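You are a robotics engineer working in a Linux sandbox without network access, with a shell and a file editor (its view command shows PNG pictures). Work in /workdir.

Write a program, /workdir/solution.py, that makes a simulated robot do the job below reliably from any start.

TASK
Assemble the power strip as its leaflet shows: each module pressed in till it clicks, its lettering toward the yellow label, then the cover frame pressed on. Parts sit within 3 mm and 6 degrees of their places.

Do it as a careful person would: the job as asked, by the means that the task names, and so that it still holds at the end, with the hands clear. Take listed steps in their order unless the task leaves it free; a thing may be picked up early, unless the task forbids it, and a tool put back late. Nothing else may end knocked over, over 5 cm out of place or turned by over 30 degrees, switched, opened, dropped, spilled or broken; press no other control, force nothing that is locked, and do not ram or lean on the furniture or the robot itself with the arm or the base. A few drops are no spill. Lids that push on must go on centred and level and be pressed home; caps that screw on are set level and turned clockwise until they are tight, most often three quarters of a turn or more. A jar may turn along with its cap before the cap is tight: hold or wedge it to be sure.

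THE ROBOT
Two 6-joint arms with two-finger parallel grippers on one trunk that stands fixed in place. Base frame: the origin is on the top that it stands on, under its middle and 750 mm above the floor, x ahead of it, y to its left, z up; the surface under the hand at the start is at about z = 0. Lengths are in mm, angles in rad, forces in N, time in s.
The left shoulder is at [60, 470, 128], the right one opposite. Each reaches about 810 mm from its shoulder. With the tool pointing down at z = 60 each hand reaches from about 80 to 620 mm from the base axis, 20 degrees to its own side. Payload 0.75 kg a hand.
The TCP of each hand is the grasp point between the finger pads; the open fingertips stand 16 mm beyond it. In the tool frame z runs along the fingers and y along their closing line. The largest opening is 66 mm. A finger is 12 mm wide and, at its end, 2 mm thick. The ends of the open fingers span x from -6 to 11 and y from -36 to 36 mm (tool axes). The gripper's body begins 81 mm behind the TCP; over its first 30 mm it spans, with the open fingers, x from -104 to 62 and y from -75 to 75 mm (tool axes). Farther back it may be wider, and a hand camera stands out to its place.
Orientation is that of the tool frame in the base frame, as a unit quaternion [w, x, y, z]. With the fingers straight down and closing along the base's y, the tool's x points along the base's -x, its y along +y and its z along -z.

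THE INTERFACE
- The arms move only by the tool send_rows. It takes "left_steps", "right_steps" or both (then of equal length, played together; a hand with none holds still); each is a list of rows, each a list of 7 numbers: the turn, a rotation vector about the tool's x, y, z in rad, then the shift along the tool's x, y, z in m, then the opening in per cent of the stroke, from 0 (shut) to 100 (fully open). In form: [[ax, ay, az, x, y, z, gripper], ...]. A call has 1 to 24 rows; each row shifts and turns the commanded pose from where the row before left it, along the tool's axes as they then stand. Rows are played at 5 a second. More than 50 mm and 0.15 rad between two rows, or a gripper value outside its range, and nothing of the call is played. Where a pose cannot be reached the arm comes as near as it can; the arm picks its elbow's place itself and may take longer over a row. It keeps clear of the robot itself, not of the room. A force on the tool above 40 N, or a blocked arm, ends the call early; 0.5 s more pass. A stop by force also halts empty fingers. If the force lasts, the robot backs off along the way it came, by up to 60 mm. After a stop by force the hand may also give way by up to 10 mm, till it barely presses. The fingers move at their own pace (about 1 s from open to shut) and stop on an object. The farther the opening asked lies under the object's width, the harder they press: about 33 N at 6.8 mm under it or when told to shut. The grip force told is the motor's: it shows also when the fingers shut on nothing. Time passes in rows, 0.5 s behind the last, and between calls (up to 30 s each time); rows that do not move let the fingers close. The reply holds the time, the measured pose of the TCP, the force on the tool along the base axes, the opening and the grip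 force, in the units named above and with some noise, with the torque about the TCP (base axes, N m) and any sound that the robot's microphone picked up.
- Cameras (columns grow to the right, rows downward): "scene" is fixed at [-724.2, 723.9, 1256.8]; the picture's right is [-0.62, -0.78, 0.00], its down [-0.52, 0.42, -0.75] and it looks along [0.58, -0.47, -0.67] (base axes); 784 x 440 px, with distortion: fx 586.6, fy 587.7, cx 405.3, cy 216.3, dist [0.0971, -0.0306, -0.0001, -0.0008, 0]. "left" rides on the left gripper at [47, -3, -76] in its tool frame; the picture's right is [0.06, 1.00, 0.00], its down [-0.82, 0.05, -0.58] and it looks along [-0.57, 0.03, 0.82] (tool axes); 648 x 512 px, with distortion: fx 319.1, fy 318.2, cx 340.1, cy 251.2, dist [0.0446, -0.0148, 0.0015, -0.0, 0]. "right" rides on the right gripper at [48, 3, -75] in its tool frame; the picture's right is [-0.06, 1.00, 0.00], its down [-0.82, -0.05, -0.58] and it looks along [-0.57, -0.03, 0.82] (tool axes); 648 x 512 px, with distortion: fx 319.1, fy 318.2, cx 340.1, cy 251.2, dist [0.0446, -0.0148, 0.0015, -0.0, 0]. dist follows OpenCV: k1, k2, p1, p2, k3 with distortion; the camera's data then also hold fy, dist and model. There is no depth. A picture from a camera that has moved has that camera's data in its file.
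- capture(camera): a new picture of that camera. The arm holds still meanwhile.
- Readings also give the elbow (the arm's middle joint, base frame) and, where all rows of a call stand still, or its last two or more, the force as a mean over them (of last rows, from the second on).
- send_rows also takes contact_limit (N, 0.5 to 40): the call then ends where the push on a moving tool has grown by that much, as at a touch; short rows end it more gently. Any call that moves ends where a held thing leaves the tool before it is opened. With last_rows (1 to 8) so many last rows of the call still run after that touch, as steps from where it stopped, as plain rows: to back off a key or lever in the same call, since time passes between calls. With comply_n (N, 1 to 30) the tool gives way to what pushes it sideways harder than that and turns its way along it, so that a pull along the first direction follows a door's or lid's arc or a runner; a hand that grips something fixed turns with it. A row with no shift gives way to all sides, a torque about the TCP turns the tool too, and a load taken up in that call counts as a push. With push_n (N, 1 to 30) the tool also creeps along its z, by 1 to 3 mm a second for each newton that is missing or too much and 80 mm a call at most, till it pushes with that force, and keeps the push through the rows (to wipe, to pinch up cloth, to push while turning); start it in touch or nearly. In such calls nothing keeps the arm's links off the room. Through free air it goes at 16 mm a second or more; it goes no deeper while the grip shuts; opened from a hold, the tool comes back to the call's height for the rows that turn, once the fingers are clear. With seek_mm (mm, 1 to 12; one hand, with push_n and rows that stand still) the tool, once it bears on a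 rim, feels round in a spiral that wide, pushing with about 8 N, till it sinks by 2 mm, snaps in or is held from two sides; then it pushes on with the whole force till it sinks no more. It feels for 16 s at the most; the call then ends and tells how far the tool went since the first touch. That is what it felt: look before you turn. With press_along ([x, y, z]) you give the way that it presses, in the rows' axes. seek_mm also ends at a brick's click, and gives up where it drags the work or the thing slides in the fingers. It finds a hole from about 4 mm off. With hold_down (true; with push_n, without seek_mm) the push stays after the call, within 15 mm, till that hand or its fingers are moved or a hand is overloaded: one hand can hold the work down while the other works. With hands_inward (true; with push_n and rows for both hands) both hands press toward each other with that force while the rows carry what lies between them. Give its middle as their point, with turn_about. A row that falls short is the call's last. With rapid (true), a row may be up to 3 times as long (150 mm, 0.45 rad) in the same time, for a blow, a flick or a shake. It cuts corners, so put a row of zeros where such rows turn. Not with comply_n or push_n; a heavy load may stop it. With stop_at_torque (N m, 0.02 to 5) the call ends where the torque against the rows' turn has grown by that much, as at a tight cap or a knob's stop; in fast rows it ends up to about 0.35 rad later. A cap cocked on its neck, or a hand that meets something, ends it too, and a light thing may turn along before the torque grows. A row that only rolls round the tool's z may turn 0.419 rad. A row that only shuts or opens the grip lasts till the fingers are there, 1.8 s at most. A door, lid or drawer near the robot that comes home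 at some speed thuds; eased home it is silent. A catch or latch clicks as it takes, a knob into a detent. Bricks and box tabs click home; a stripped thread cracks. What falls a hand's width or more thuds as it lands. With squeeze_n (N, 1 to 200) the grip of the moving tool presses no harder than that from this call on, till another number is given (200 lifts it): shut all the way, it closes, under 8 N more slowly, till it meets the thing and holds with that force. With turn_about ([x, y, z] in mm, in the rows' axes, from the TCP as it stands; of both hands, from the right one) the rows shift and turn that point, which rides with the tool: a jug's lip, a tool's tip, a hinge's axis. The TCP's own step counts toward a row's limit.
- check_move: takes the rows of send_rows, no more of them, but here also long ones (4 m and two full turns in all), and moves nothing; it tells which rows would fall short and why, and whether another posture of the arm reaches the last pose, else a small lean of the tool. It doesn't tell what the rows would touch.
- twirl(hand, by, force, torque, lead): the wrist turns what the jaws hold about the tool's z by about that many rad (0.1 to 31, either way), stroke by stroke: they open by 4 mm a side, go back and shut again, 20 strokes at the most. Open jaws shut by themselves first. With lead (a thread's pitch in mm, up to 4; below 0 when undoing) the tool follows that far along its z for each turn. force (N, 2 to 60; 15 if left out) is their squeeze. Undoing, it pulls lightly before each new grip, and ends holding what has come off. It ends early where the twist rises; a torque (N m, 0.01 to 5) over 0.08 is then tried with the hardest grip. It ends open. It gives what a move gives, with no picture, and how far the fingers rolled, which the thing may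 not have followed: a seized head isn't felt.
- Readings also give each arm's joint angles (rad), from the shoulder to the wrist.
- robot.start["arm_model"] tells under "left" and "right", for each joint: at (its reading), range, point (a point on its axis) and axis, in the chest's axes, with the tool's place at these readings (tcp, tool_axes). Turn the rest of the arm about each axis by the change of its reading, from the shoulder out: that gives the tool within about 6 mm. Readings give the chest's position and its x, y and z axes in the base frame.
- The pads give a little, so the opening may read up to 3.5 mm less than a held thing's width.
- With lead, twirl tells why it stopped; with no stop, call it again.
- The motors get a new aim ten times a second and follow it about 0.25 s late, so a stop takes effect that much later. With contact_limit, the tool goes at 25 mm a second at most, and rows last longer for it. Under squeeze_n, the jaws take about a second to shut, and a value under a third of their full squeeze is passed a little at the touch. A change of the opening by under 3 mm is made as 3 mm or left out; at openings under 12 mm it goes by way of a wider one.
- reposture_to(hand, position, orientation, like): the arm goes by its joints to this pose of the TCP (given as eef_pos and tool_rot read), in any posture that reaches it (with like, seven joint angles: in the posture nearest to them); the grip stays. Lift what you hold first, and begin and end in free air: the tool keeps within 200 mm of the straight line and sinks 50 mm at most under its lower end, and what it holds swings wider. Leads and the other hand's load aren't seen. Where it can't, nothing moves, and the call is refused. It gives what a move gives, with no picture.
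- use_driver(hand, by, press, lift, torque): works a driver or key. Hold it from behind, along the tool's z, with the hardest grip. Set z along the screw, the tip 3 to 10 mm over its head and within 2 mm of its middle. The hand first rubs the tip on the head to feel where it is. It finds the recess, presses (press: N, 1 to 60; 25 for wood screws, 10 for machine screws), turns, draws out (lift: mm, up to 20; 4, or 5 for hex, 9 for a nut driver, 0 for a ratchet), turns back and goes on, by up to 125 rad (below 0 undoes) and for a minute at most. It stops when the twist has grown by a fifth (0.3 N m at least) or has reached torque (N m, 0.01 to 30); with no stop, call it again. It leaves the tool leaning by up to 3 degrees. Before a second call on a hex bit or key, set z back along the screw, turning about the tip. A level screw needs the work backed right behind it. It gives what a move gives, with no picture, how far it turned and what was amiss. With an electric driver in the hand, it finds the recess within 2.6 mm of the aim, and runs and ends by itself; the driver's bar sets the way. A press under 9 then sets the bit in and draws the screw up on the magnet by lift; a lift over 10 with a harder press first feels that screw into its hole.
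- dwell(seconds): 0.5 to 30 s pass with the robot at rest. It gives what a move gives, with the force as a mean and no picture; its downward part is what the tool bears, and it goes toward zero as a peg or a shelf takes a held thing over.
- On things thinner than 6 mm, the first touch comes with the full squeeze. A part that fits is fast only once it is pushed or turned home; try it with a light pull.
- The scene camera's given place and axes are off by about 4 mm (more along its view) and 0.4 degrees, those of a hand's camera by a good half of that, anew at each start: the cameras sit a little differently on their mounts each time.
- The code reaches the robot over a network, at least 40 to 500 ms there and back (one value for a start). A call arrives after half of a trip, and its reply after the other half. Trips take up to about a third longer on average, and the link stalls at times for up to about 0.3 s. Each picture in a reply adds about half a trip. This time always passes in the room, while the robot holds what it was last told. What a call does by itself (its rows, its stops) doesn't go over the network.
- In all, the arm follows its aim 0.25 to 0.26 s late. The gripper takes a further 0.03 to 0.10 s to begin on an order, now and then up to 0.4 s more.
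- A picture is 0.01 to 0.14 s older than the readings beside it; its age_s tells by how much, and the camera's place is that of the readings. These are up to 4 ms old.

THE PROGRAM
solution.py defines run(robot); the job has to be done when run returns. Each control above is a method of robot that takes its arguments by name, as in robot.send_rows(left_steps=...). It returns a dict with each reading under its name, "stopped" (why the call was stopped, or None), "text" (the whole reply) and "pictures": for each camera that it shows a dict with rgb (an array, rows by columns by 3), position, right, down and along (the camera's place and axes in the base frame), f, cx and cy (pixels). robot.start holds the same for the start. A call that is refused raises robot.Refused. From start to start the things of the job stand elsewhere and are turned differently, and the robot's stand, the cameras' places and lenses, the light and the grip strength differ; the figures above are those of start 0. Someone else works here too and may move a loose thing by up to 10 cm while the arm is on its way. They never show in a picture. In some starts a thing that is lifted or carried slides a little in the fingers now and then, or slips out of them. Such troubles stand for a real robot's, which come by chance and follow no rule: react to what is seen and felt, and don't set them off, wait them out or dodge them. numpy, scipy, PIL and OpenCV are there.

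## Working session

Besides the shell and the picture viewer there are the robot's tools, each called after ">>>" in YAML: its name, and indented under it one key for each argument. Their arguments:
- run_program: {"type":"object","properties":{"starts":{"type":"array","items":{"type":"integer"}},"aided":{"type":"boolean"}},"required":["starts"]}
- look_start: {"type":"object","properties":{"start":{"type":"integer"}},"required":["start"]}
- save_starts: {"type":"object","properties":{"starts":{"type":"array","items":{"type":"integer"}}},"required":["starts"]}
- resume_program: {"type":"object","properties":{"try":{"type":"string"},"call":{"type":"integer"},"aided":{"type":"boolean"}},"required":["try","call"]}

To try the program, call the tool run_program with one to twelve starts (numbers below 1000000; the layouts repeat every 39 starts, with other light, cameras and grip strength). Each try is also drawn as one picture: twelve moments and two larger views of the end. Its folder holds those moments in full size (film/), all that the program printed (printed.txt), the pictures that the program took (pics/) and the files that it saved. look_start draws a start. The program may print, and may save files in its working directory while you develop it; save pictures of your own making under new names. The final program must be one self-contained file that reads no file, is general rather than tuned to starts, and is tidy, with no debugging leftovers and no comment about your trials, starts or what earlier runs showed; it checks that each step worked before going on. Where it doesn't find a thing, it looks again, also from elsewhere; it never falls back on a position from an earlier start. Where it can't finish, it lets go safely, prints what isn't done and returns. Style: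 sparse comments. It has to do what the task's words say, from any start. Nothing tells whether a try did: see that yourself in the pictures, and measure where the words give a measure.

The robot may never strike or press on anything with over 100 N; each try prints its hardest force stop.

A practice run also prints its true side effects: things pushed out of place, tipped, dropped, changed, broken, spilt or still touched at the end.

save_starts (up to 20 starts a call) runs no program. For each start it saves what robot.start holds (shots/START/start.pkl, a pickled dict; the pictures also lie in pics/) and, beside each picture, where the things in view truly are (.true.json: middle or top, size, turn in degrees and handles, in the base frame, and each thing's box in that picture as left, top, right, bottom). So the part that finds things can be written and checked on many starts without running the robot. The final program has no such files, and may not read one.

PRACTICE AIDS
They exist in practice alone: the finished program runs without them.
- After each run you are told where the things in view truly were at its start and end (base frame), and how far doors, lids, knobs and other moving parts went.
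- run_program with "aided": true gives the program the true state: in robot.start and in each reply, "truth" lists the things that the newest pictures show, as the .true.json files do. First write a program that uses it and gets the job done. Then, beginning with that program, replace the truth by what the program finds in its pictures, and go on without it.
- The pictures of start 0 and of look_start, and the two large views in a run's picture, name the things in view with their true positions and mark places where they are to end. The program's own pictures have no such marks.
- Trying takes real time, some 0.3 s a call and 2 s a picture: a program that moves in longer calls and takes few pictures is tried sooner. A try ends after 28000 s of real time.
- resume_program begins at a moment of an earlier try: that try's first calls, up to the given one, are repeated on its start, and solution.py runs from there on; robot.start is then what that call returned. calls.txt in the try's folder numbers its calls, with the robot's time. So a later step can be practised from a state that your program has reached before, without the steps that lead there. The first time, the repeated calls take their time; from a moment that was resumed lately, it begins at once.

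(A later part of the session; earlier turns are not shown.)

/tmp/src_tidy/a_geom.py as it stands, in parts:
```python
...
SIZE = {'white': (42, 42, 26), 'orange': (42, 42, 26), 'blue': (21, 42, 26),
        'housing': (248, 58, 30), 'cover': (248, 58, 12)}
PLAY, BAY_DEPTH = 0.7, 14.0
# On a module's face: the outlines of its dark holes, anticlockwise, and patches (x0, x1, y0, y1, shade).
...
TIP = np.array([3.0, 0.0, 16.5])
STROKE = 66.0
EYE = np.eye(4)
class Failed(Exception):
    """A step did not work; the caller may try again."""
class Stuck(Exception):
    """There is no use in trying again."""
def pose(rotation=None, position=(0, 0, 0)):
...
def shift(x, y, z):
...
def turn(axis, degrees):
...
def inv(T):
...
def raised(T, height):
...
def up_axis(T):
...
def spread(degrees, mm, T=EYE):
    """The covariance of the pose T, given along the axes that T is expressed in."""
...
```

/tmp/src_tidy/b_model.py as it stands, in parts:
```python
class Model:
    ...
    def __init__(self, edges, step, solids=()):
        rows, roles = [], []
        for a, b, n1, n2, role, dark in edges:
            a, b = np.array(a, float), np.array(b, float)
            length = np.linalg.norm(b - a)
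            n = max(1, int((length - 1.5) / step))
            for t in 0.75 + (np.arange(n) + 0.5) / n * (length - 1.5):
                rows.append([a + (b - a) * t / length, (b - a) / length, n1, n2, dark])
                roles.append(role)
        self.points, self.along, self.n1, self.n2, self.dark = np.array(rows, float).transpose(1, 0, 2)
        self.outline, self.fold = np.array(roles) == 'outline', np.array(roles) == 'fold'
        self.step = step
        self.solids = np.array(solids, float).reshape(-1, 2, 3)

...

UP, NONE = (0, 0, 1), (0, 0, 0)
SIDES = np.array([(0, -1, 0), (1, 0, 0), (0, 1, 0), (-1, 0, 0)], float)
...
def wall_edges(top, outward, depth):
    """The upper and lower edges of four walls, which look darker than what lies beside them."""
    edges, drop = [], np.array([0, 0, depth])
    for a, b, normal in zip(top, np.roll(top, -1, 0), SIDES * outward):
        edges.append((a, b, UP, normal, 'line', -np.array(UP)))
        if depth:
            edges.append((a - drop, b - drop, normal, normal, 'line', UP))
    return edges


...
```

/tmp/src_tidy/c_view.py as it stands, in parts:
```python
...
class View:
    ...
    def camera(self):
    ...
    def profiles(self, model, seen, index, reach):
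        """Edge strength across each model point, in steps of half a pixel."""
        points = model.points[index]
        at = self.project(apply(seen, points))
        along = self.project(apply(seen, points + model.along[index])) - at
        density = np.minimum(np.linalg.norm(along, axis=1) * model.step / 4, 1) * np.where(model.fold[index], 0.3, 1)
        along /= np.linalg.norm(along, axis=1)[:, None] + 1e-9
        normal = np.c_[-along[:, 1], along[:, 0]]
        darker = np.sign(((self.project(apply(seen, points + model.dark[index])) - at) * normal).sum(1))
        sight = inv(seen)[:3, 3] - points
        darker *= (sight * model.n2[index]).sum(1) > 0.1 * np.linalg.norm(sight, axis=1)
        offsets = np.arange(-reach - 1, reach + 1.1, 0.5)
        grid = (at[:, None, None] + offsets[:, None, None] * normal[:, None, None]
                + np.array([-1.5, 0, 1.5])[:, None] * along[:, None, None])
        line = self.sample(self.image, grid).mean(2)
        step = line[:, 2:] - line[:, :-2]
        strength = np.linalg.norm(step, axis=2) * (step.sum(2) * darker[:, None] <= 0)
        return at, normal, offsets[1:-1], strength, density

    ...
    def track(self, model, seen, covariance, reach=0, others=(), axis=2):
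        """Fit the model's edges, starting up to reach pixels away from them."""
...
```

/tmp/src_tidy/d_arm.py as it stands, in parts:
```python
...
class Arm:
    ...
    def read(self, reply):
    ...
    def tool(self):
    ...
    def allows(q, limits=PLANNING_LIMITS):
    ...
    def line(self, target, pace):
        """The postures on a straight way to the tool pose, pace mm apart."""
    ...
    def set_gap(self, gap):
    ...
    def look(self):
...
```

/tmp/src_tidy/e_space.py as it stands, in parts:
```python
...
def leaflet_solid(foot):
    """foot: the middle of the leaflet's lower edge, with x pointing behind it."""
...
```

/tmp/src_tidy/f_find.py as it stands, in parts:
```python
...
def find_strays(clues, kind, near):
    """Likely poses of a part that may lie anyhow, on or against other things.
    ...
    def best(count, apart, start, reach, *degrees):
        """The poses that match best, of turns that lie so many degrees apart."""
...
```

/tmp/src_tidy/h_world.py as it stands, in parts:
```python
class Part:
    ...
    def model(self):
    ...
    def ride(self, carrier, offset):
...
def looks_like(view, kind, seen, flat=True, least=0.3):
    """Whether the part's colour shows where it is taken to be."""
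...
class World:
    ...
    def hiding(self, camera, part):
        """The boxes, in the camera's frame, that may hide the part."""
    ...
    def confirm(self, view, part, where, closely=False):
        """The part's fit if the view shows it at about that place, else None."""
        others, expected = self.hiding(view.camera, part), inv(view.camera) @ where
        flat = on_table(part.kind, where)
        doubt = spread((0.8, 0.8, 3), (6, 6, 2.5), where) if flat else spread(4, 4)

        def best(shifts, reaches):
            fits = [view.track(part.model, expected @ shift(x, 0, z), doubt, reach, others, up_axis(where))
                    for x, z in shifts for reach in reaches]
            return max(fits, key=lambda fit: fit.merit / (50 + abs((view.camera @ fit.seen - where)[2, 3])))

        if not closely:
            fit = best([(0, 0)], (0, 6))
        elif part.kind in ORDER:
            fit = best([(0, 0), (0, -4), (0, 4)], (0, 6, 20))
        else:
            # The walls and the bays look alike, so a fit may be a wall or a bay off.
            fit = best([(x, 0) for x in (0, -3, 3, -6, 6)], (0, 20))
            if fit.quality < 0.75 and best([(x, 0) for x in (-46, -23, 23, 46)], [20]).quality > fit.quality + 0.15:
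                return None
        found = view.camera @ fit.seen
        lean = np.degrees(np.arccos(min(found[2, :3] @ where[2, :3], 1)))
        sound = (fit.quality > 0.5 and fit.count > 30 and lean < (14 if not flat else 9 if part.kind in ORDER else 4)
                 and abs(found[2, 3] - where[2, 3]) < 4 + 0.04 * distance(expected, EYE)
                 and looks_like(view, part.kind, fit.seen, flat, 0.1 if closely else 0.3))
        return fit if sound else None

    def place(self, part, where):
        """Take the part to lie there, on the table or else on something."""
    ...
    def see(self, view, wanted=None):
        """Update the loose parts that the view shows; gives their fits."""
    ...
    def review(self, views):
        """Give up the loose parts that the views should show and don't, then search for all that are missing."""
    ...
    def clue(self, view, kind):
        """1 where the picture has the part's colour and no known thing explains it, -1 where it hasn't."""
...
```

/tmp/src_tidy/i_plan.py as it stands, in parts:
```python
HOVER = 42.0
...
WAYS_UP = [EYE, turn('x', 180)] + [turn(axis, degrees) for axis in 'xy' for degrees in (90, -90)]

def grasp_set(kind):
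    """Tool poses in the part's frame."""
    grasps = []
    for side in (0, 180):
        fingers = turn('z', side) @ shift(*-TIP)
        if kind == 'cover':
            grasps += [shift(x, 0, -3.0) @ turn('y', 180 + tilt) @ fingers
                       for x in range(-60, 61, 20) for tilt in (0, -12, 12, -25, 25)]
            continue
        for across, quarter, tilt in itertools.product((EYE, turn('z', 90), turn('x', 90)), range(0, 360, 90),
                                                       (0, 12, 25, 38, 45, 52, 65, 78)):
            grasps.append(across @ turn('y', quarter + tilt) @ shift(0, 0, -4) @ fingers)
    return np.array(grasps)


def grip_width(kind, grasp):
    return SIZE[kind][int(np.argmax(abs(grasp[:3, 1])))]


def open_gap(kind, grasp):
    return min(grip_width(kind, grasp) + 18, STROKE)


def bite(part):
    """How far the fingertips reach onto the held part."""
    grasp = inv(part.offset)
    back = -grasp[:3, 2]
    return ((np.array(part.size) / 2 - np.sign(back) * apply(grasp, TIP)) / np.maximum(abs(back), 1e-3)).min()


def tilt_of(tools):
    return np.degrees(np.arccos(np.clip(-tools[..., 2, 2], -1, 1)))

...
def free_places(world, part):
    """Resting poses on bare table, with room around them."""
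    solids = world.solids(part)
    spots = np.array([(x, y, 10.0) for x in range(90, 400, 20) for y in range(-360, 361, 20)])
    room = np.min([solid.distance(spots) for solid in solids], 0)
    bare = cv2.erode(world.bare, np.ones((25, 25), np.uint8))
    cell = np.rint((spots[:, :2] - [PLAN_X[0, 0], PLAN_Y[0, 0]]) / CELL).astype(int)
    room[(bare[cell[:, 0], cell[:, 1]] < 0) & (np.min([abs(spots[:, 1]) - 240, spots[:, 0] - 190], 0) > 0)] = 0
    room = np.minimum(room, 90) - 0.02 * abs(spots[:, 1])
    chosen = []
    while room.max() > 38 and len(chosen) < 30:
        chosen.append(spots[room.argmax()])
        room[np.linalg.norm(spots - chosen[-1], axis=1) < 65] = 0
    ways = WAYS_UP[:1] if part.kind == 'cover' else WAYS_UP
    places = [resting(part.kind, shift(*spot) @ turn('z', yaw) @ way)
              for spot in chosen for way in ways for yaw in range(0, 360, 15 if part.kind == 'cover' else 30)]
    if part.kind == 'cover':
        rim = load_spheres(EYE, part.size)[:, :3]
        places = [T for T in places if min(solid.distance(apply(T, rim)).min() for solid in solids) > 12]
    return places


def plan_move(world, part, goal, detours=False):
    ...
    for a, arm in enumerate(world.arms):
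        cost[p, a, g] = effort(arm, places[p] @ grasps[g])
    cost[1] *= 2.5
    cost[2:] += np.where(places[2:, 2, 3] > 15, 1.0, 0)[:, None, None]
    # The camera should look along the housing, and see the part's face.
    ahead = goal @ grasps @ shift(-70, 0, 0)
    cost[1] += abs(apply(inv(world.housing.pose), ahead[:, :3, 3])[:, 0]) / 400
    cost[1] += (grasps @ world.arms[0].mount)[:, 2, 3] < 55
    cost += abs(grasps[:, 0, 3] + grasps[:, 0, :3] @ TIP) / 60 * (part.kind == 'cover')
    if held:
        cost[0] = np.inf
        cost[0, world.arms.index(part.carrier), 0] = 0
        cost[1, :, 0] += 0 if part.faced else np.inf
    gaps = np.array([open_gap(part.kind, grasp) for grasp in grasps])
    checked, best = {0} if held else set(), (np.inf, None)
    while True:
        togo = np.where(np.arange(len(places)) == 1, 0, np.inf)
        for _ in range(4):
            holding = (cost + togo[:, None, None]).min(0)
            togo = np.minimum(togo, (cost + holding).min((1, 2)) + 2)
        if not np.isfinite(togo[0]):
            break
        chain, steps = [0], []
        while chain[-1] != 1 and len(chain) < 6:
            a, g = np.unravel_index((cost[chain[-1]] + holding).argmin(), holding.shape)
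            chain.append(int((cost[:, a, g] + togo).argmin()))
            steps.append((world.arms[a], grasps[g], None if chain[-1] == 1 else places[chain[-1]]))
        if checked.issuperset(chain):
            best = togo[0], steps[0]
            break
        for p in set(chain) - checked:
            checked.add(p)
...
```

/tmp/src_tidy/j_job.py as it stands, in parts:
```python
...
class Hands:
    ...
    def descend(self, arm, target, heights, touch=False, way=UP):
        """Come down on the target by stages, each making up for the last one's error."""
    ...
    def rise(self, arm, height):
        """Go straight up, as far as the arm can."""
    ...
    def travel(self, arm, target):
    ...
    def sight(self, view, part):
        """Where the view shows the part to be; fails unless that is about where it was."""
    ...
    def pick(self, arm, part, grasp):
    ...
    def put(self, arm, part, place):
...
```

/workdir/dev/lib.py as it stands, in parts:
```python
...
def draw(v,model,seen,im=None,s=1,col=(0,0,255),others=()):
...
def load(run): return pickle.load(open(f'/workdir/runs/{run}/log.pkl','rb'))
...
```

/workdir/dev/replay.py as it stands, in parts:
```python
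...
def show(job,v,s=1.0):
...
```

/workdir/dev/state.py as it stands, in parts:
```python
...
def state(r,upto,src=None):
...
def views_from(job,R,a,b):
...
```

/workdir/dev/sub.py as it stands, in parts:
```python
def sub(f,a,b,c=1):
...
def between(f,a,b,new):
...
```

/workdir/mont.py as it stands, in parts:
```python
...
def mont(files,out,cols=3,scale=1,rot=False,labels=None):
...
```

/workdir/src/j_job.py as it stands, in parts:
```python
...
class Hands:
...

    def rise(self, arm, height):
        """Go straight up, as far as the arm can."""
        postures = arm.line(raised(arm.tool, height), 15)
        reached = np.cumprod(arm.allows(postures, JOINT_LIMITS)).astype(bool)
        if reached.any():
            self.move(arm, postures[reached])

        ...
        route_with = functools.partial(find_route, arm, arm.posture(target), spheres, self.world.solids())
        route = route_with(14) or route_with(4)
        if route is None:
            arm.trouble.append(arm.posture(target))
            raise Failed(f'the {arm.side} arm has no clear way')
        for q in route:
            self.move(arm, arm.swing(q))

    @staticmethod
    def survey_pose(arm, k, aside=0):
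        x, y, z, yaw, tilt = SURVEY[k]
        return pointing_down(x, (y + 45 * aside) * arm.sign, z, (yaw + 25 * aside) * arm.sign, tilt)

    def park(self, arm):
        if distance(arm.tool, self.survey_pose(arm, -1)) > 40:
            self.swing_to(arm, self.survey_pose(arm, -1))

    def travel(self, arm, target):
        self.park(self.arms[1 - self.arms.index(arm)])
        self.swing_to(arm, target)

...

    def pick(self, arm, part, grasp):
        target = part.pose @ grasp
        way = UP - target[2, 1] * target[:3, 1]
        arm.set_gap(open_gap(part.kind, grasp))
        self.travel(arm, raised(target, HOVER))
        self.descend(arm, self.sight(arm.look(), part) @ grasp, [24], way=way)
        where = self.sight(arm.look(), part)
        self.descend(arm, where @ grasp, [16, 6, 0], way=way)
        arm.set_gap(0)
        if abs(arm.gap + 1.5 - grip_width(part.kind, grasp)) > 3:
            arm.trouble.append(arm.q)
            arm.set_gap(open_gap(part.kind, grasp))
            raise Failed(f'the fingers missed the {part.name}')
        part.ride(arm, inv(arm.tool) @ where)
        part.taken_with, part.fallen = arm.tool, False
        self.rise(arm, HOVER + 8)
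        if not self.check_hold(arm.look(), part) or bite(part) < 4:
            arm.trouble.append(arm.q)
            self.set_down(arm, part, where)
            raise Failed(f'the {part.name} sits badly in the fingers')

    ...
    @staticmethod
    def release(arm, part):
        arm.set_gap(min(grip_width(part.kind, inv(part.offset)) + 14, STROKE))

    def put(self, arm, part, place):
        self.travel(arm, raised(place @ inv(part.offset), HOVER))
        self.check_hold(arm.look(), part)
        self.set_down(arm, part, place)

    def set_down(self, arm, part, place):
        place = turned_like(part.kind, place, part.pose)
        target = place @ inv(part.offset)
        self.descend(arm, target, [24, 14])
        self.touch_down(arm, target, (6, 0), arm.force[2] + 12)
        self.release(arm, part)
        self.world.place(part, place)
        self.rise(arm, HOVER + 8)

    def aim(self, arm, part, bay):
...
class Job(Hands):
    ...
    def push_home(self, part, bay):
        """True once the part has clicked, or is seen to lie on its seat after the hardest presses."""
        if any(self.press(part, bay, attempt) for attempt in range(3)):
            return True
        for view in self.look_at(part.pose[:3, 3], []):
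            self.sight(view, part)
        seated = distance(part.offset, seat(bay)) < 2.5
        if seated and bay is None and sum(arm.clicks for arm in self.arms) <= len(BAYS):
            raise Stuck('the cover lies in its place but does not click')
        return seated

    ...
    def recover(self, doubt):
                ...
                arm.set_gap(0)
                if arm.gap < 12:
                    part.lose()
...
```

View /workdir/v/a.png

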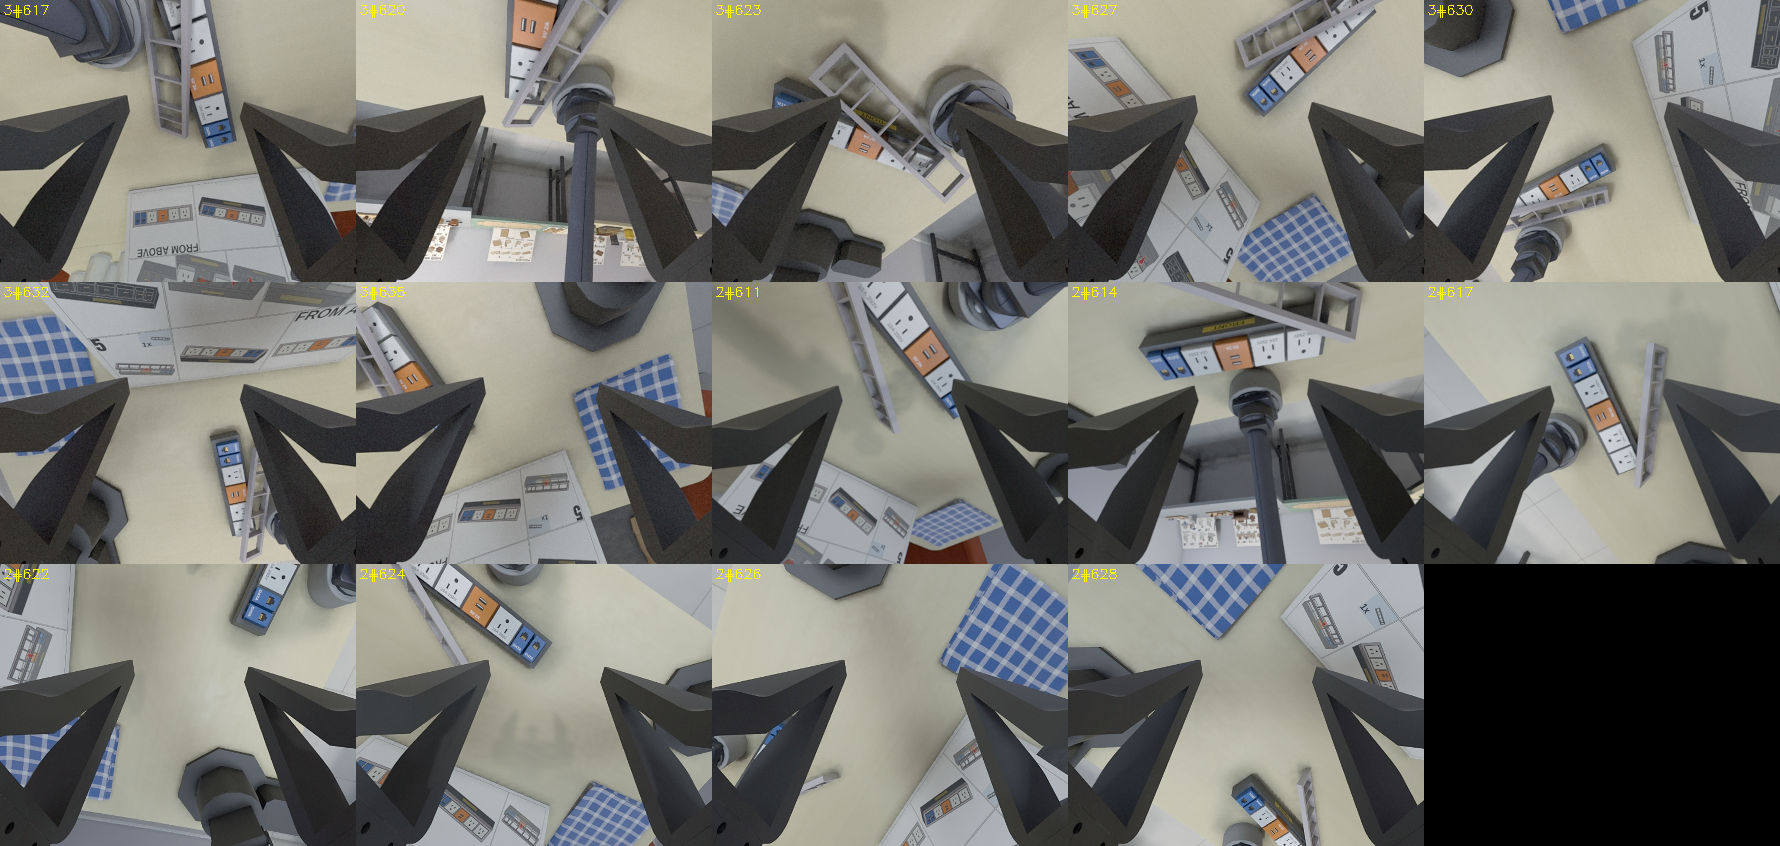

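```bash
cd /workdir && python - <<'P'
exec(open('/workdir/dev/sub.py').read())
sub('a_geom.py',"PLAY, BAY_DEPTH = 0.7, 14.0","PLAY, BAY_DEPTH, DIVIDER = 0.7, 14.0, 2.6")
sub('b_model.py',"edges.append((a - drop, b - drop, normal, normal, 'line', UP))","edges.append((a - drop, b - drop, -np.array(UP), normal, 'line', UP))")
between('i_plan.py',"def grasp_set(kind):","def open_gap(",'''def grasp_set(kind):
    """Tool poses in the part's frame."""
    if kind == 'cover':
        tips = [shift(x, 0, -3) @ turn('y', 180 + tilt) for x in range(-60, 61, 20) for tilt in (0, -12, 12, -25, 25)]
        # A grasp on a divider needs no room beside the frame, and can turn it over.
        tips += [shift(x, y, z) @ turn('z', 90) @ turn('y', 180 + tilt)
                 for x in (-25, 21) for y, z, tilt in ((0, -3, 0), (-12, 0, 45), (12, 0, -45))]
        tips = [way @ tip for way in WAYS_UP[:2] for tip in tips]
    else:
        tips = [across @ turn('y', quarter + tilt) @ shift(0, 0, -4) for across in (EYE, turn('z', 90), turn('x', 90))
                for quarter in range(0, 360, 90) for tilt in (0, 12, 25, 38, 45, 52, 65, 78)]
    return np.array([tip @ turn('z', side) @ shift(*-TIP) for side in (0, 180) for tip in tips])


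def on_divider(kind, grasp):
    return kind == 'cover' and abs(grasp[0, 1]) > 0.7


def grip_width(kind, grasp):
    return DIVIDER if on_divider(kind, grasp) else SIZE[kind][int(np.argmax(abs(grasp[:3, 1])))]


''')
sub('i_plan.py',"ways = WAYS_UP[:1] if part.kind == 'cover' else WAYS_UP","ways = WAYS_UP[:4] if part.kind == 'cover' else WAYS_UP")
sub('i_plan.py',"""    cost += abs(grasps[:, 0, 3] + grasps[:, 0, :3] @ TIP) / 60 * (part.kind == 'cover')
""","""    if part.kind == 'cover':
        cost += abs(grasps[:, 0, 3] + grasps[:, 0, :3] @ TIP) / 60 + abs(grasps[:, 0, 1])
""")
sub('i_plan.py',"        for _ in range(4):\n            holding","        for _ in range(5):\n            holding")
sub('i_plan.py',"len(chain) < 6","len(chain) < 7")
sub('j_job.py','''    def rise(self, arm, height):
        """Go straight up, as far as the arm can."""
        postures = arm.line(raised(arm.tool, height), 15)
''','''    def rise(self, arm, height, way=UP):
        """Go straight up, or back that way, as far as the arm can."""
        postures = arm.line(shift(*np.multiply(way, height)) @ arm.tool, 15)
''')
between('j_job.py',"    def pick(self, arm, part, grasp):","        part.ride(arm, inv(arm.tool) @ where)",'''    def pick(self, arm, part, grasp):
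        target, inside = part.pose @ grasp, on_divider(part.kind, grasp)
        way = -target[:3, 2] if inside else UP - target[2, 1] * target[:3, 1]
        arm.set_gap(open_gap(part.kind, grasp))
        self.travel(arm, target @ shift(0, 0, -HOVER) if inside else raised(target, HOVER))
        self.descend(arm, self.sight(arm.look(), part) @ grasp, [24], way=way)
        where = self.sight(arm.look(), part)
        # The cover is thin, so the fingers take it as deep as the table allows.
        deeper = 1.5 if part is self.world.cover and part.mark and not inside else 0
        self.descend(arm, where @ grasp, [16, 6, -deeper], way=way)
        arm.set_gap(0)
        if abs(arm.gap + 1.5 - grip_width(part.kind, grasp)) > 3:
            arm.trouble.append(arm.q)
            arm.set_gap(open_gap(part.kind, grasp))
            raise Failed(f'the fingers missed the {part.name}')
''')
between('j_job.py',"    @staticmethod\n    def release(","    def put(",'''    def release(self, arm, part):
        grasp = inv(part.offset)
        arm.set_gap(min(grip_width(part.kind, grasp) + 14, STROKE))
        if on_divider(part.kind, grasp):
            self.rise(arm, 30, -arm.tool[:3, 2])

''')
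sub('j_job.py',"""        self.release(arm, part)
        self.world.place(part, place)
        self.rise(arm, HOVER + 8)
""","""        grasp = inv(part.offset)
        self.release(arm, part)
        self.world.place(part, place)
        if on_divider(part.kind, grasp):
            self.rise(arm, 30, -arm.tool[:3, 2])
        self.rise(arm, HOVER + 8)
""")
between('j_job.py',"    def release(","    def put(",'''    @staticmethod
    def release(arm, part):
        arm.set_gap(min(grip_width(part.kind, inv(part.offset)) + 14, STROKE))

''')
sub('j_job.py',"""            raise Stuck('the cover lies in its place but does not click')
""","""            # Its two faces look alike.
            part.offset = part.offset @ turn('x', 180)
            raise Failed('the cover does not click and may be upside down')
""")
sub('j_job.py',"if arm.gap < 12:","if arm.gap < grip_width(part.kind, inv(part.offset)) / 4:")
sub('h_world.py',"looks_like(view, part.kind, fit.seen, flat, 0.1 if closely else 0.3)","looks_like(view, part.kind, fit.seen, flat and up_axis(where) == 2, 0.1 if closely else 0.3)")
P
./build.sh; sed -n '/^def find_strays/,$p' src/f_find.py; cat dev/reinject.py; grep -n "cover" runs/022_start3/out.txt | tail -3; ls /tmp/src_02*  -d; python - <<'P'
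exec(open('/workdir/dev/lib.py').read())
for r,a in (('022_start3',640),('023_start2',630)):
    L=load(r)
    print([t for i in range(a-10,a) for t in (L[i][2].get('truth') or []) if t['name'][:2] in('co','st')][-2:])
P
```

```text
1916 solution.py
def find_strays(clues, kind, near):
    """Likely poses of a part that may lie anyhow, on or against other things.

    clues: views, each with a picture that is 1 where the part's colour is unexplained and -1 where it is absent.
    """
    def best(count, apart, start, reach, *degrees):
        """The poses that match best, of turns that lie so many degrees apart."""
        turns = [pose(start[:3, :3]) @ turn('z', a) @ turn('y', b) @ turn('x', c)
                 for a, b, c in itertools.product(*degrees)]
        matches, found = match_shadows(clues, kind, np.r_[start[:2, 3], 36], turns, reach), []
        for score, where in sorted(matches, key=lambda match: -match[0]):
            if score < 20 or len(found) == count:
                break
            if all(angle(inv(other @ way) @ where) > apart for other in found for way in symmetries(kind)):
                found.append(where)
        return found

    if kind in ORDER:
        return [where for rough in best(1, 0, shift(*near), 150, range(0, 180, 15), [0], [0])
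                for where in best(12, 21, rough, 24, range(0, 360, 15), range(0, 91, 15), range(-75, 91, 15))]
    # The match may be a bay off, or the wrong way round.
    return [where @ way @ shift(x, 0, 0)
            for rough in best(3, 40, shift(*near), 120, range(0, 180, 4), (-14, 0, 14), (-25, 0, 25))
            for where in best(1, 0, rough, 24, range(-6, 7, 2), range(-9, 10, 3), range(-36, 37, 12))
            for way in symmetries(kind) for x in (0, -46, 46)]
"replays the injected drops of run r"
if 'INJECT' in open(f'/workdir/runs/{r}/out.txt').read():
    say=lambda *a:0; N=lambda:0
    inj=[int(l.split()[0][1:]) for l in open(f'/workdir/runs/{r}/out.txt') if 'INJECT' in l]
    _ins=Hands.insert; DONE=set()
    def ins(s,arm,part,bay):
        R=arm.robot; nxt=next((i for i in inj if i>=R.i),None)
        if nxt is not None and all(R.L[i][0]=='send_rows' for i in range(R.i+1,nxt+1)):
            for i in range(R.i+1,nxt+1):
                a=s.arms['right_steps' in R.L[i][1]]; a.read(R.L[i][2])
            R.i=nxt; arm.set_gap(66); raise Failed('injected')
        return _ins(s,arm,part,bay)
    Hands.insert=ins
438:   #865 search 3 missing ['cover']
452:   #890 search 13 missing ['cover']
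453:#890 TROUBLE Failed the cover is not to be found
/tmp/src_020
/tmp/src_021
/tmp/src_022
/tmp/src_023
/tmp/src_024
[{'name': 'strip housing', 'centre': [91.0, 110.0, 15.0], 'size': [248.0, 58.0, 30.0], 'yaw': 7.0, 'tilt': 0, 'foot_top_z': [0.0, 30.0]}, {'name': 'cover frame', 'centre': [58.0, 68.0, 39.0], 'size': [248.0, 58.0, 12.0], 'yaw': -12.0, 'tilt': 28, 'foot_top_z': [0.0, 78.0]}]
[{'name': 'strip housing', 'centre': [108.0, -3.0, 15.0], 'size': [248.0, 58.0, 30.0], 'yaw': 82.0, 'tilt': 0, 'foot_top_z': [0.0, 30.0]}, {'name': 'cover frame', 'centre': [170.0, -59.0, 27.0], 'size': [248.0, 58.0, 12.0], 'yaw': 55.0, 'tilt': 55, 'foot_top_z': [0.0, 54.0]}]
```

```bash
cd /workdir && grep -n "INJECT\|FIND cover\|ADOPT cover\|left the tool" runs/02[0234]*/out.txt | grep -B1 -A1 "FIND cover" | grep -v "^--" | cut -c1-190 | awk -F: '{print $1,$3}' | sed 's/runs.//; s/.out.txt//' | head -70; ls /tmp/state_* ; ls dev
```

```text
020_start29 #323 TROUBLE Failed the right arm stopped in row 6 (right hand)
020_start29 #325 FIND cover
020_start29    #331 ADOPT cover [370. -76.   6.] lean 0 up 2 faced True ['0.88', '0.81'] ('co', 370, -81, 6, -93, 0)
020_start32 #302 TROUBLE Failed the right arm stopped in row 5 (right hand)
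020_start32 #303 FIND cover
020_start32 #339 FIND cover
020_start32    #374 ADOPT cover [262.   9.  37.] lean 13 up 2 faced True ['0.56', '0.61', '0.68', '0.61', '0.61', '0.54', '0.55', '0.60', '0.51', '0.59'] ('co', 268, 8, 42, 
022_start13 #469 INJECT DROP
022_start13 #472 FIND cover
022_start13    #478 ADOPT cover [208. -55.  47.] lean 1 up 2 faced True ['0.73', '0.69'] ('co', 202, -61, 48, 51, 0)
022_start20 #621 INJECT DROP
022_start20 #624 FIND cover
022_start20    #631 ADOPT cover [366.  20.   6.] lean 0 up 2 faced True ['0.85', '0.81'] ('co', 362, 24, 6, -101, 180)
022_start3 #611 INJECT DROP
022_start3 #614 FIND cover
022_start3 #647 FIND cover
022_start3 #682 FIND cover
022_start3 #717 FIND cover
022_start3 #751 FIND cover
022_start3 #786 FIND cover
022_start3 #821 FIND cover
022_start3 #855 FIND cover
022_start8 #40 INJECT DROP
022_start8 #477 INJECT DROP
022_start8 #480 FIND cover
022_start8    #486 ADOPT cover [ 240. -105.   47.] lean 1 up 2 faced True ['0.74', '0.65'] ('co', 239, -106, 48, -83, 0)
023_start11 #506 INJECT DROP
023_start11 #509 FIND cover
023_start11    #515 ADOPT cover [ 155. -145.    6.] lean 0 up 2 faced True ['0.91', '0.79'] ('co', 153, -144, 6, 170, 180)
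023_start15 #469 INJECT DROP
023_start15 #472 FIND cover
023_start15    #478 ADOPT cover [ 169. -203.   43.] lean 19 up 2 faced True ['0.72', '0.78'] ('co', 165, -205, 44, -27, 20)
023_start2 #605 INJECT DROP
023_start2 #608 FIND cover
023_start2 #644 FIND cover
023_start2 #677 FIND cover
023_start2    #712 ADOPT cover [136. -81.  25.] lean 30 up 1 faced True ['0.56', '0.62'] ('co', 170, -59, 27, 55, 55)
023_start2 #712 FIND cover
023_start2 #747 FIND cover
023_start2 #780 FIND cover
023_start2 #815 FIND cover
023_start2 #850 FIND cover
023_start25 #40 INJECT DROP
023_start25 #526 INJECT DROP
023_start25 #529 FIND cover
023_start25    #536 ADOPT cover [210. -20.  48.] lean 0 up 2 faced True ['0.79', '0.68'] ('co', 212, -17, 48, -89, 0)
023_start29 #463 INJECT DROP
023_start29 #466 FIND cover
023_start29    #472 ADOPT cover [234.  34.  48.] lean 1 up 2 faced True ['0.74', '0.76'] ('co', 236, 30, 48, 179, 0)
023_start4 #487 INJECT DROP
023_start4 #490 FIND cover
023_start4    #496 ADOPT cover [245. -73.  46.] lean 1 up 2 faced True ['0.76', '0.74'] ('co', 247, -70, 48, -95, 0)
023_start9 #516 INJECT DROP
023_start9 #519 FIND cover
023_start9    #526 ADOPT cover [112. -63.   6.] lean 0 up 2 faced True ['0.86', '0.88'] ('co', 110, -62, 6, -79, 0)
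023_start9 #526 FIND cover
023_start9    #533 ADOPT cover [113. -65.   6.] lean 0 up 2 faced True ['0.81', '0.86'] ('co', 110, -62, 6, -79, 0)
023_start9 #533 FIND cover
023_start9    #539 ADOPT cover [112. -63.   6.] lean 0 up 2 faced True ['0.88', '0.83'] ('co', 110, -62, 6, -79, 0)
023_start9 #539 FIND cover
023_start9    #547 ADOPT cover [112. -62.   6.] lean 0 up 2 faced True ['0.85', '0.84'] ('co', 110, -62, 6, -79, 0)
023_start9 #547 FIND cover
023_start9    #554 ADOPT cover [112. -62.   6.] lean 0 up 2 faced True ['0.80', '0.85'] ('co', 110, -62, 6, -79, 0)
023_start9 #554 FIND cover
023_start9    #560 ADOPT cover [112. -63.   6.] lean 0 up 2 faced True ['0.87', '0.83'] ('co', 110, -62, 6, -79, 0)
023_start9 #560 FIND cover
023_start9    #568 ADOPT cover [111. -62.   6.] lean 0 up 2 faced True ['0.84', '0.85'] ('co', 110, -62, 6, -79, 0)
023_start9 #568 FIND cover
023_start9    #575 ADOPT cover [111. -62.   6.] lean 0 up 2 faced True ['0.81', '0.86'] ('co', 110, -62, 6, -79, 0)
024_start103 #340 TROUBLE Failed the right arm stopped in row 5 (right hand)
/tmp/state_020_start32_303.pkl
/tmp/state_021_start27_228.pkl
/tmp/state_021_start38_283.pkl
/tmp/state_022_start3_614.pkl
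/tmp/state_023_start17_373.pkl
a.txt
b.txt
base.py
brief.py
check.py
collect.py
cov.pkl
data.py
ef.py
ex2.py
ex3.py
ex4.py
ex5.py
ex6.py
ex7.py
ex8.py
ex9.py
fit1.pkl
fit2.pkl
fit3.pkl
hook.py
inject.py
lib.py
pics.py
reinject.py
replay.py
seg.py
state.py
sub.py
t1.py
t10.py
t11.py
t12.py
t13.py
t14.py
t15.py
t16.py
t17.py
t18.py
t19.py
t2.py
t20.py
t21.py
t22.py
t23.py
t24.py
t25.py
t26.py
t27.py
t28.py
t29.py
t3.py
t30.py
t31.py
t32.py
t33.py
t34.py
t35.py
t36.py
t37.py
t38.py
t39.py
t4.py
t40.py
t41.py
t42.py
t43.py
t44.py
t45.py
t46.py
t47.py
t48.py
t49.py
t5.py
t50.py
t51.py
t52.py
t6.py
t7.py
t8.py
t9.py
trace.py
```

```bash
cd /workdir && cat > dev/t53.py <<'P'
import time
exec(open('/workdir/dev/state.py').read())
def fix(job):
    W=job.world
    if isinstance(W.leaflet,np.ndarray): W.leaflet=leaflet_solid(W.leaflet)
    job.variation=itertools.cycle((0,1,-1))
def case(r,a,b,n=3):
    job,R=state(r,a); fix(job); W=job.world; V=views_from(job,R,a+1,b)[:n]; t=time.time()
    for k in (2,3):
        W.review(V[:k])
        if not W.cover.missing: break
    tr=[t for v in V for t in v.truth or [] if t['name'][:2]=='co'][-1:]
    T=W.cover.pose
    print(r,k,'missing' if W.cover.missing else (T[:3,3].round(),'yaw %.0f tilt %.0f'%(np.degrees(np.arctan2(T[1,0],T[0,0])),np.degrees(np.arccos(T[2,2])))),[(t['centre'],t['yaw'],t['tilt']) for t in tr],'%.0fs'%(time.time()-t),flush=True)
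    return job,V
CASES=[('022_start3',614,630),('023_start2',608,625),('020_start32',303,320),('023_start15',472,478),('022_start13',472,478),('022_start8',480,486),('023_start9',519,526),('023_start11',509,515),('024_start103',341,348),('024_start103',359,366)]
if __name__=='__main__':
    ims=[]
    for k in map(int,sys.argv[1:]):
        job,V=case(*CASES[k]); ims+=[show(job,v) for v in V]
    mont(ims,'/workdir/v/a%s.png'%sys.argv[1],3,1)
P
python - <<'P'
exec(open('/workdir/dev/sub.py').read())
between('f_find.py',"    # The match may be a bay off",None,'''    rough = best(3, 40, shift(*near), 120, range(0, 180, 4), (-14, 0, 14), range(-75, 91, 25))
    found = [where for start in rough for where in best(1, 0, start, 24, range(-6, 7, 2), range(-9, 10, 3), range(-36, 37, 12))]
    # The match may be a bay off, or the wrong way round. Of its two faces, the upper one is taken for the top.
    return [where @ turn('x', 180 * (where[2, 2] < 0)) @ way @ shift(x, 0, 0)
            for where in found for way in symmetries(kind) for x in (0, -46, 46)]
''')
P
export OMP_NUM_THREADS=1; (python dev/t53.py 0 2 & python dev/t53.py 1 3; wait)
```

```text
022_start3 3 (array([65., 69., 38.]), 'yaw -12 tilt 28') [([58.0, 68.0, 39.0], -12.0, 28)] 47s
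020_start32 2 (array([262.,  10.,  42.]), 'yaw -89 tilt 17') [([268.0, 8.0, 42.0], -89.0, 15)] 16s
023_start2 3 (array([173., -49.,  44.]), 'yaw -125 tilt 78') [([170.0, -59.0, 27.0], 55.0, 55)] 48s
023_start15 2 (array([ 169., -203.,   43.]), 'yaw -27 tilt 20') [([165.0, -205.0, 44.0], -27.0, 20)] 23s
```

```bash
cd /workdir && cat > dev/t54.py <<'P'
exec(open('/workdir/dev/t53.py').read().split("if __name__")[0])
r,a,b=CASES[1]; job,R=state(r,a); fix(job); W=job.world; V=views_from(job,R,a+1,b)[:3]
[W.see(v) for v in V]
p=W.cover; print(W.housing.pose[:3,3])
clues=[(v,W.clue(v,'cover')) for v in V]
for T in find_strays(clues,'cover',p.last_seen[:3,3])[::6]: print(T[:3,3].round(),T[:3,0].round(2),T[:3,2].round(2))
ims=[]
best=None
for way in symmetries('cover'):
  for s in (55,-55):
    T=shift(172,-58,27)@turn('z',55)@turn('x',s)@way; q=[]
    for v in V:
        seen,o=inv(v.camera)@T,W.hiding(v.camera,p)
        for reach in (10,4,0): f=v.track(p.model,seen,spread(8,5),reach,o,1); seen=f.seen
        q.append(f)
    print(s,[(round(float(f.quality),2),f.count,(v.camera@f.seen)[:3,3].round().tolist()) for v,f in zip(V,q)])
    if best is None or sum(f.quality for f in q)>sum(f.quality for f in best): best=q
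for v,f in zip(V,best): ims.append(draw(v,p.model,f.seen,None,1,(0,0,255),W.hiding(v.camera,p)))
ims+=[cv2.cvtColor((127+127*c).astype(np.uint8),cv2.COLOR_GRAY2BGR) for v,c in clues]
mont(ims,'/workdir/v/a.png',3,1)
P
OMP_NUM_THREADS=1 python dev/t54.py
```

```text
[108.16  -1.3   15.  ]
[165. -49.  31.] [0.59 0.8  0.05] [ 0.77 -0.58  0.26]
[162. -52.  31.] [0.57 0.82 0.01] [ 0.81 -0.57  0.16]
[171. -55.  31.] [0.58 0.82 0.05] [ 0.7  -0.52  0.48]
55 [(0.4, 641, [166.0, -55.0, 33.0]), (0.53, 315, [175.0, -61.0, 21.0]), (0.32, 701, [185.0, -61.0, 16.0])]
-55 [(0.24, 644, [165.0, -56.0, 25.0]), (0.31, 333, [168.0, -57.0, 30.0]), (0.25, 701, [166.0, -55.0, 10.0])]
55 [(0.33, 624, [160.0, -54.0, 36.0]), (0.42, 356, [175.0, -65.0, 27.0]), (0.32, 697, [182.0, -67.0, 11.0])]
-55 [(0.25, 619, [168.0, -53.0, 22.0]), (0.26, 343, [164.0, -58.0, 19.0]), (0.23, 697, [163.0, -58.0, 27.0])]
```

View /workdir/v/a.png

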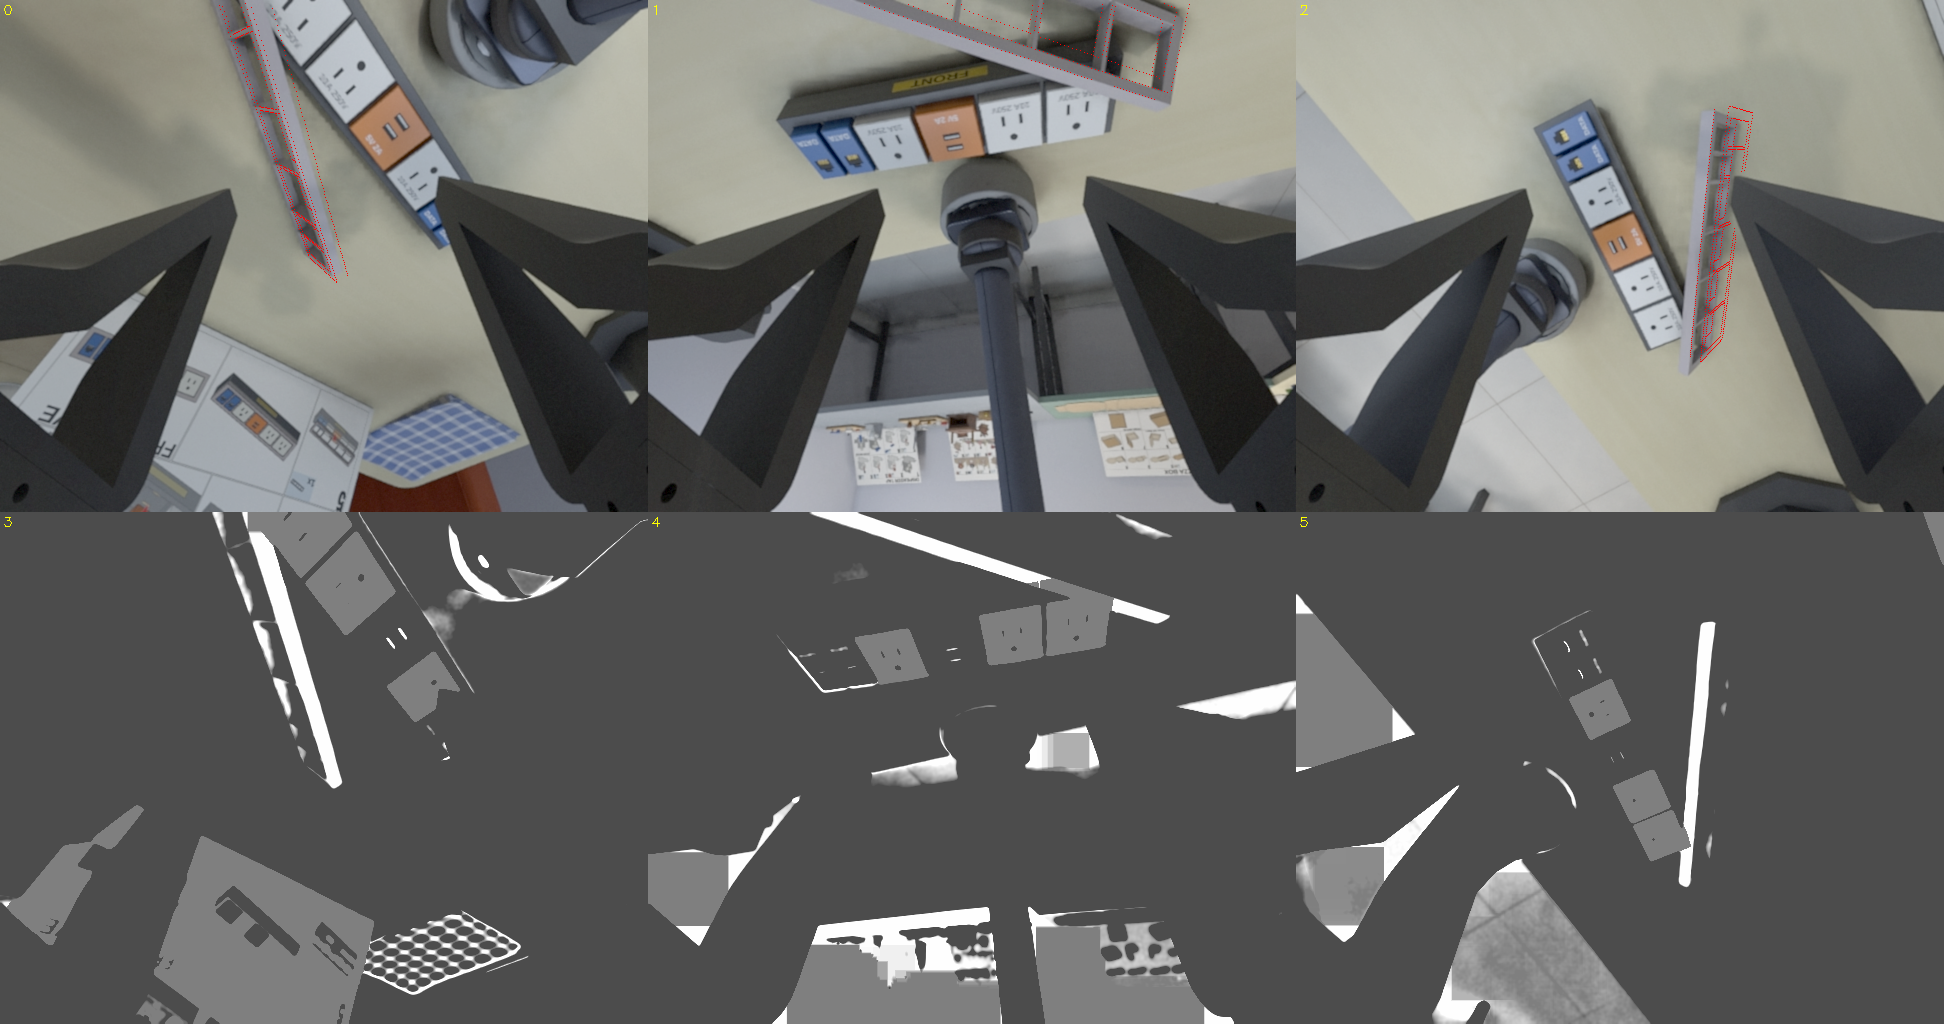

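```bash
cd /workdir && python - <<'P'
exec(open('/workdir/dev/sub.py').read())
sub('b_model.py',"self.outline, self.fold = np.array(roles) == 'outline', np.array(roles) == 'fold'","self.outline, self.fold, self.wall = (np.array(roles) == role for role in ('outline', 'fold', 'wall'))")
sub('b_model.py',"(a, b, UP, normal, 'line', -np.array(UP))","(a, b, UP, normal, 'wall', DOWN)")
sub('b_model.py',"(a - drop, b - drop, -np.array(UP), normal, 'line', UP)","(a - drop, b - drop, DOWN, normal, 'wall', UP)")
sub('b_model.py',"UP, NONE = (0, 0, 1), (0, 0, 0)","UP, DOWN, NONE = (0, 0, 1), (0, 0, -1), (0, 0, 0)")
sub('b_model.py',"-np.array(UP)","DOWN",9)
sub('b_model.py','''"""The upper and lower edges of four walls, which look darker than what lies beside them."""''','''"""The upper and lower edges of four walls. While upright, these look darker than what lies beside them."""''')
sub('c_view.py',"""        offsets = np.arange(-reach - 1""","""        if abs(self.camera[2, :3] @ seen[:3, 2]) < 0.8:
            darker[model.wall[index]] = 0
        offsets = np.arange(-reach - 1""")
P
OMP_NUM_THREADS=1 python dev/t54.py
```

```text
[108.16  -1.3   15.  ]
[165. -49.  31.] [0.59 0.8  0.05] [ 0.77 -0.58  0.26]
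[162. -52.  31.] [0.57 0.82 0.01] [ 0.81 -0.57  0.16]
[171. -55.  31.] [0.58 0.82 0.05] [ 0.7  -0.52  0.48]
55 [(0.67, 658, [173.0, -59.0, 21.0]), (0.76, 395, [170.0, -58.0, 26.0]), (0.7, 760, [171.0, -58.0, 25.0])]
-55 [(0.24, 644, [165.0, -56.0, 26.0]), (0.33, 333, [167.0, -57.0, 27.0]), (0.31, 702, [166.0, -55.0, 9.0])]
55 [(0.63, 625, [171.0, -62.0, 20.0]), (0.55, 437, [168.0, -63.0, 28.0]), (0.61, 759, [170.0, -59.0, 27.0])]
-55 [(0.31, 604, [167.0, -54.0, 16.0]), (0.28, 360, [163.0, -59.0, 20.0]), (0.31, 686, [164.0, -59.0, 10.0])]
```

View /workdir/v/a.png

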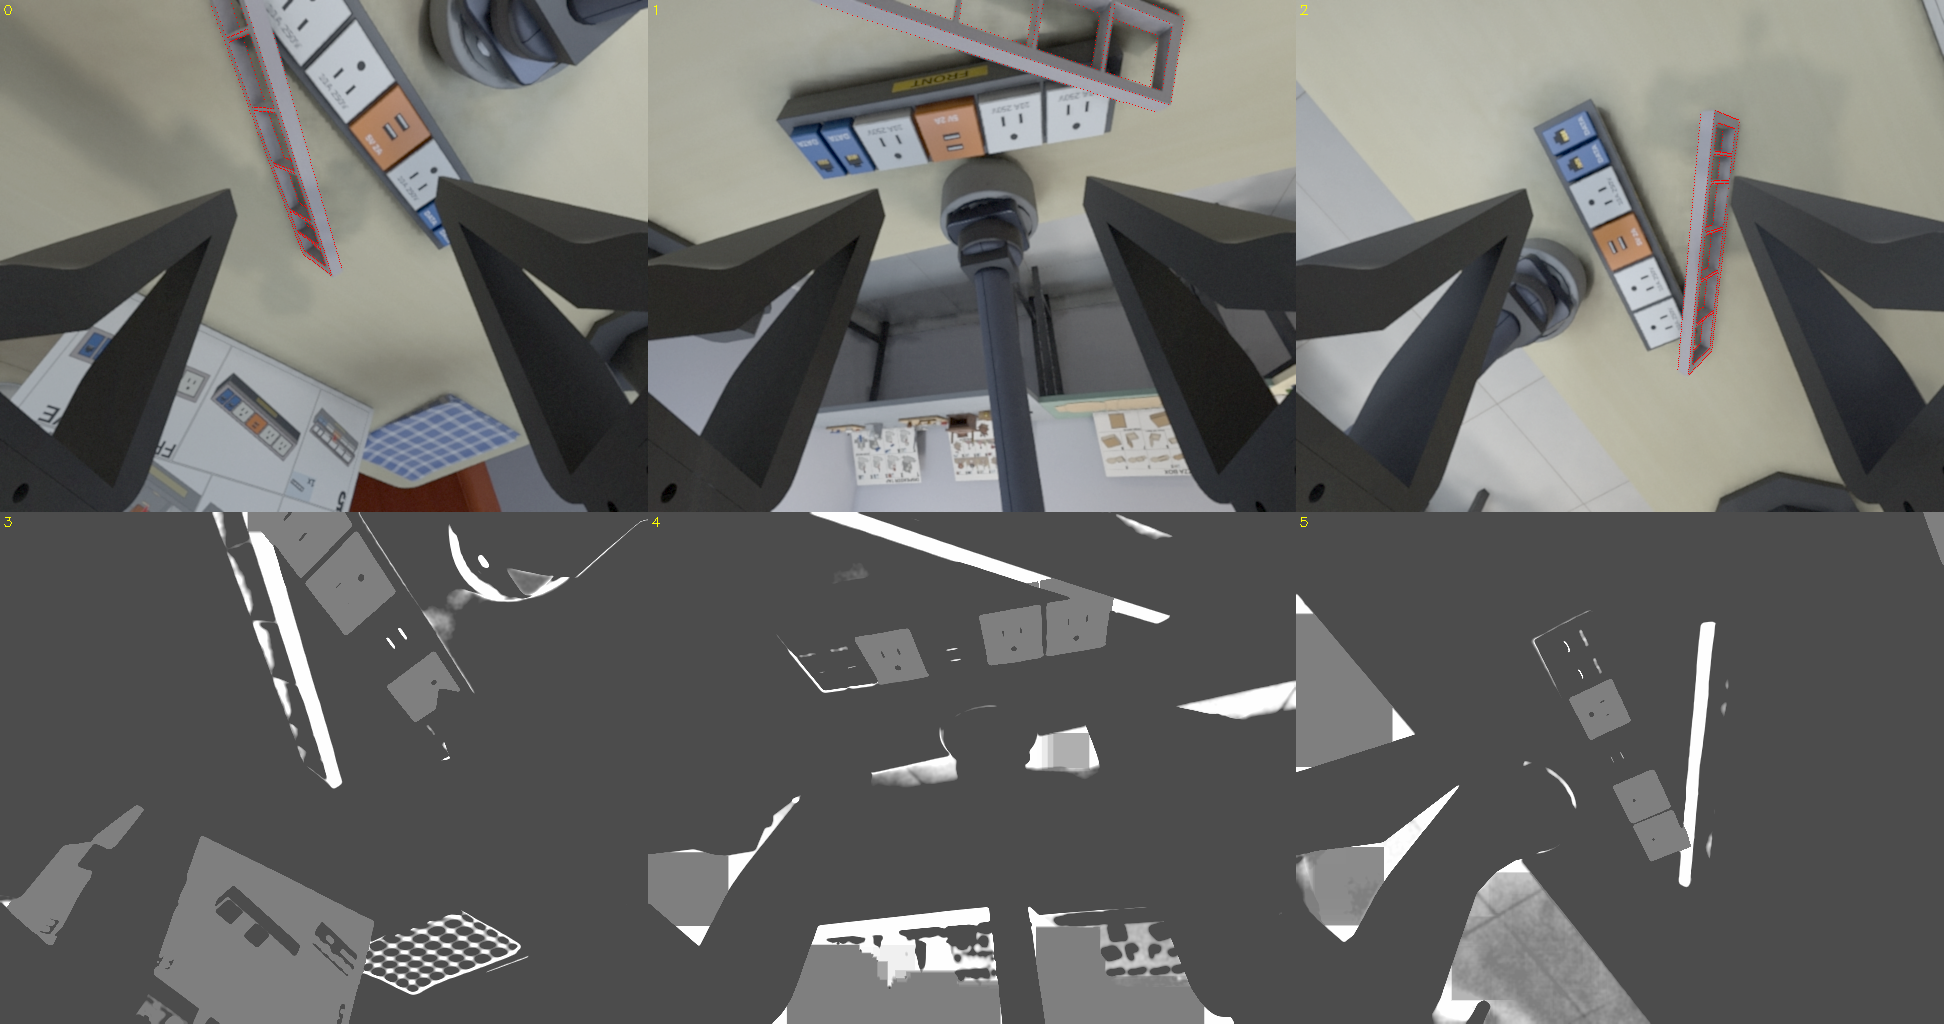

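```bash
cd /workdir && export OMP_NUM_THREADS=1; (python dev/t53.py 0 2 4 6 8 & python dev/t53.py 1 3 5 7 9; wait) 2>&1 | tail -20
```

```text
Still running in the background as job /tmp/bash_jobs.1000/a525f24fc727 (pid 8991).
```

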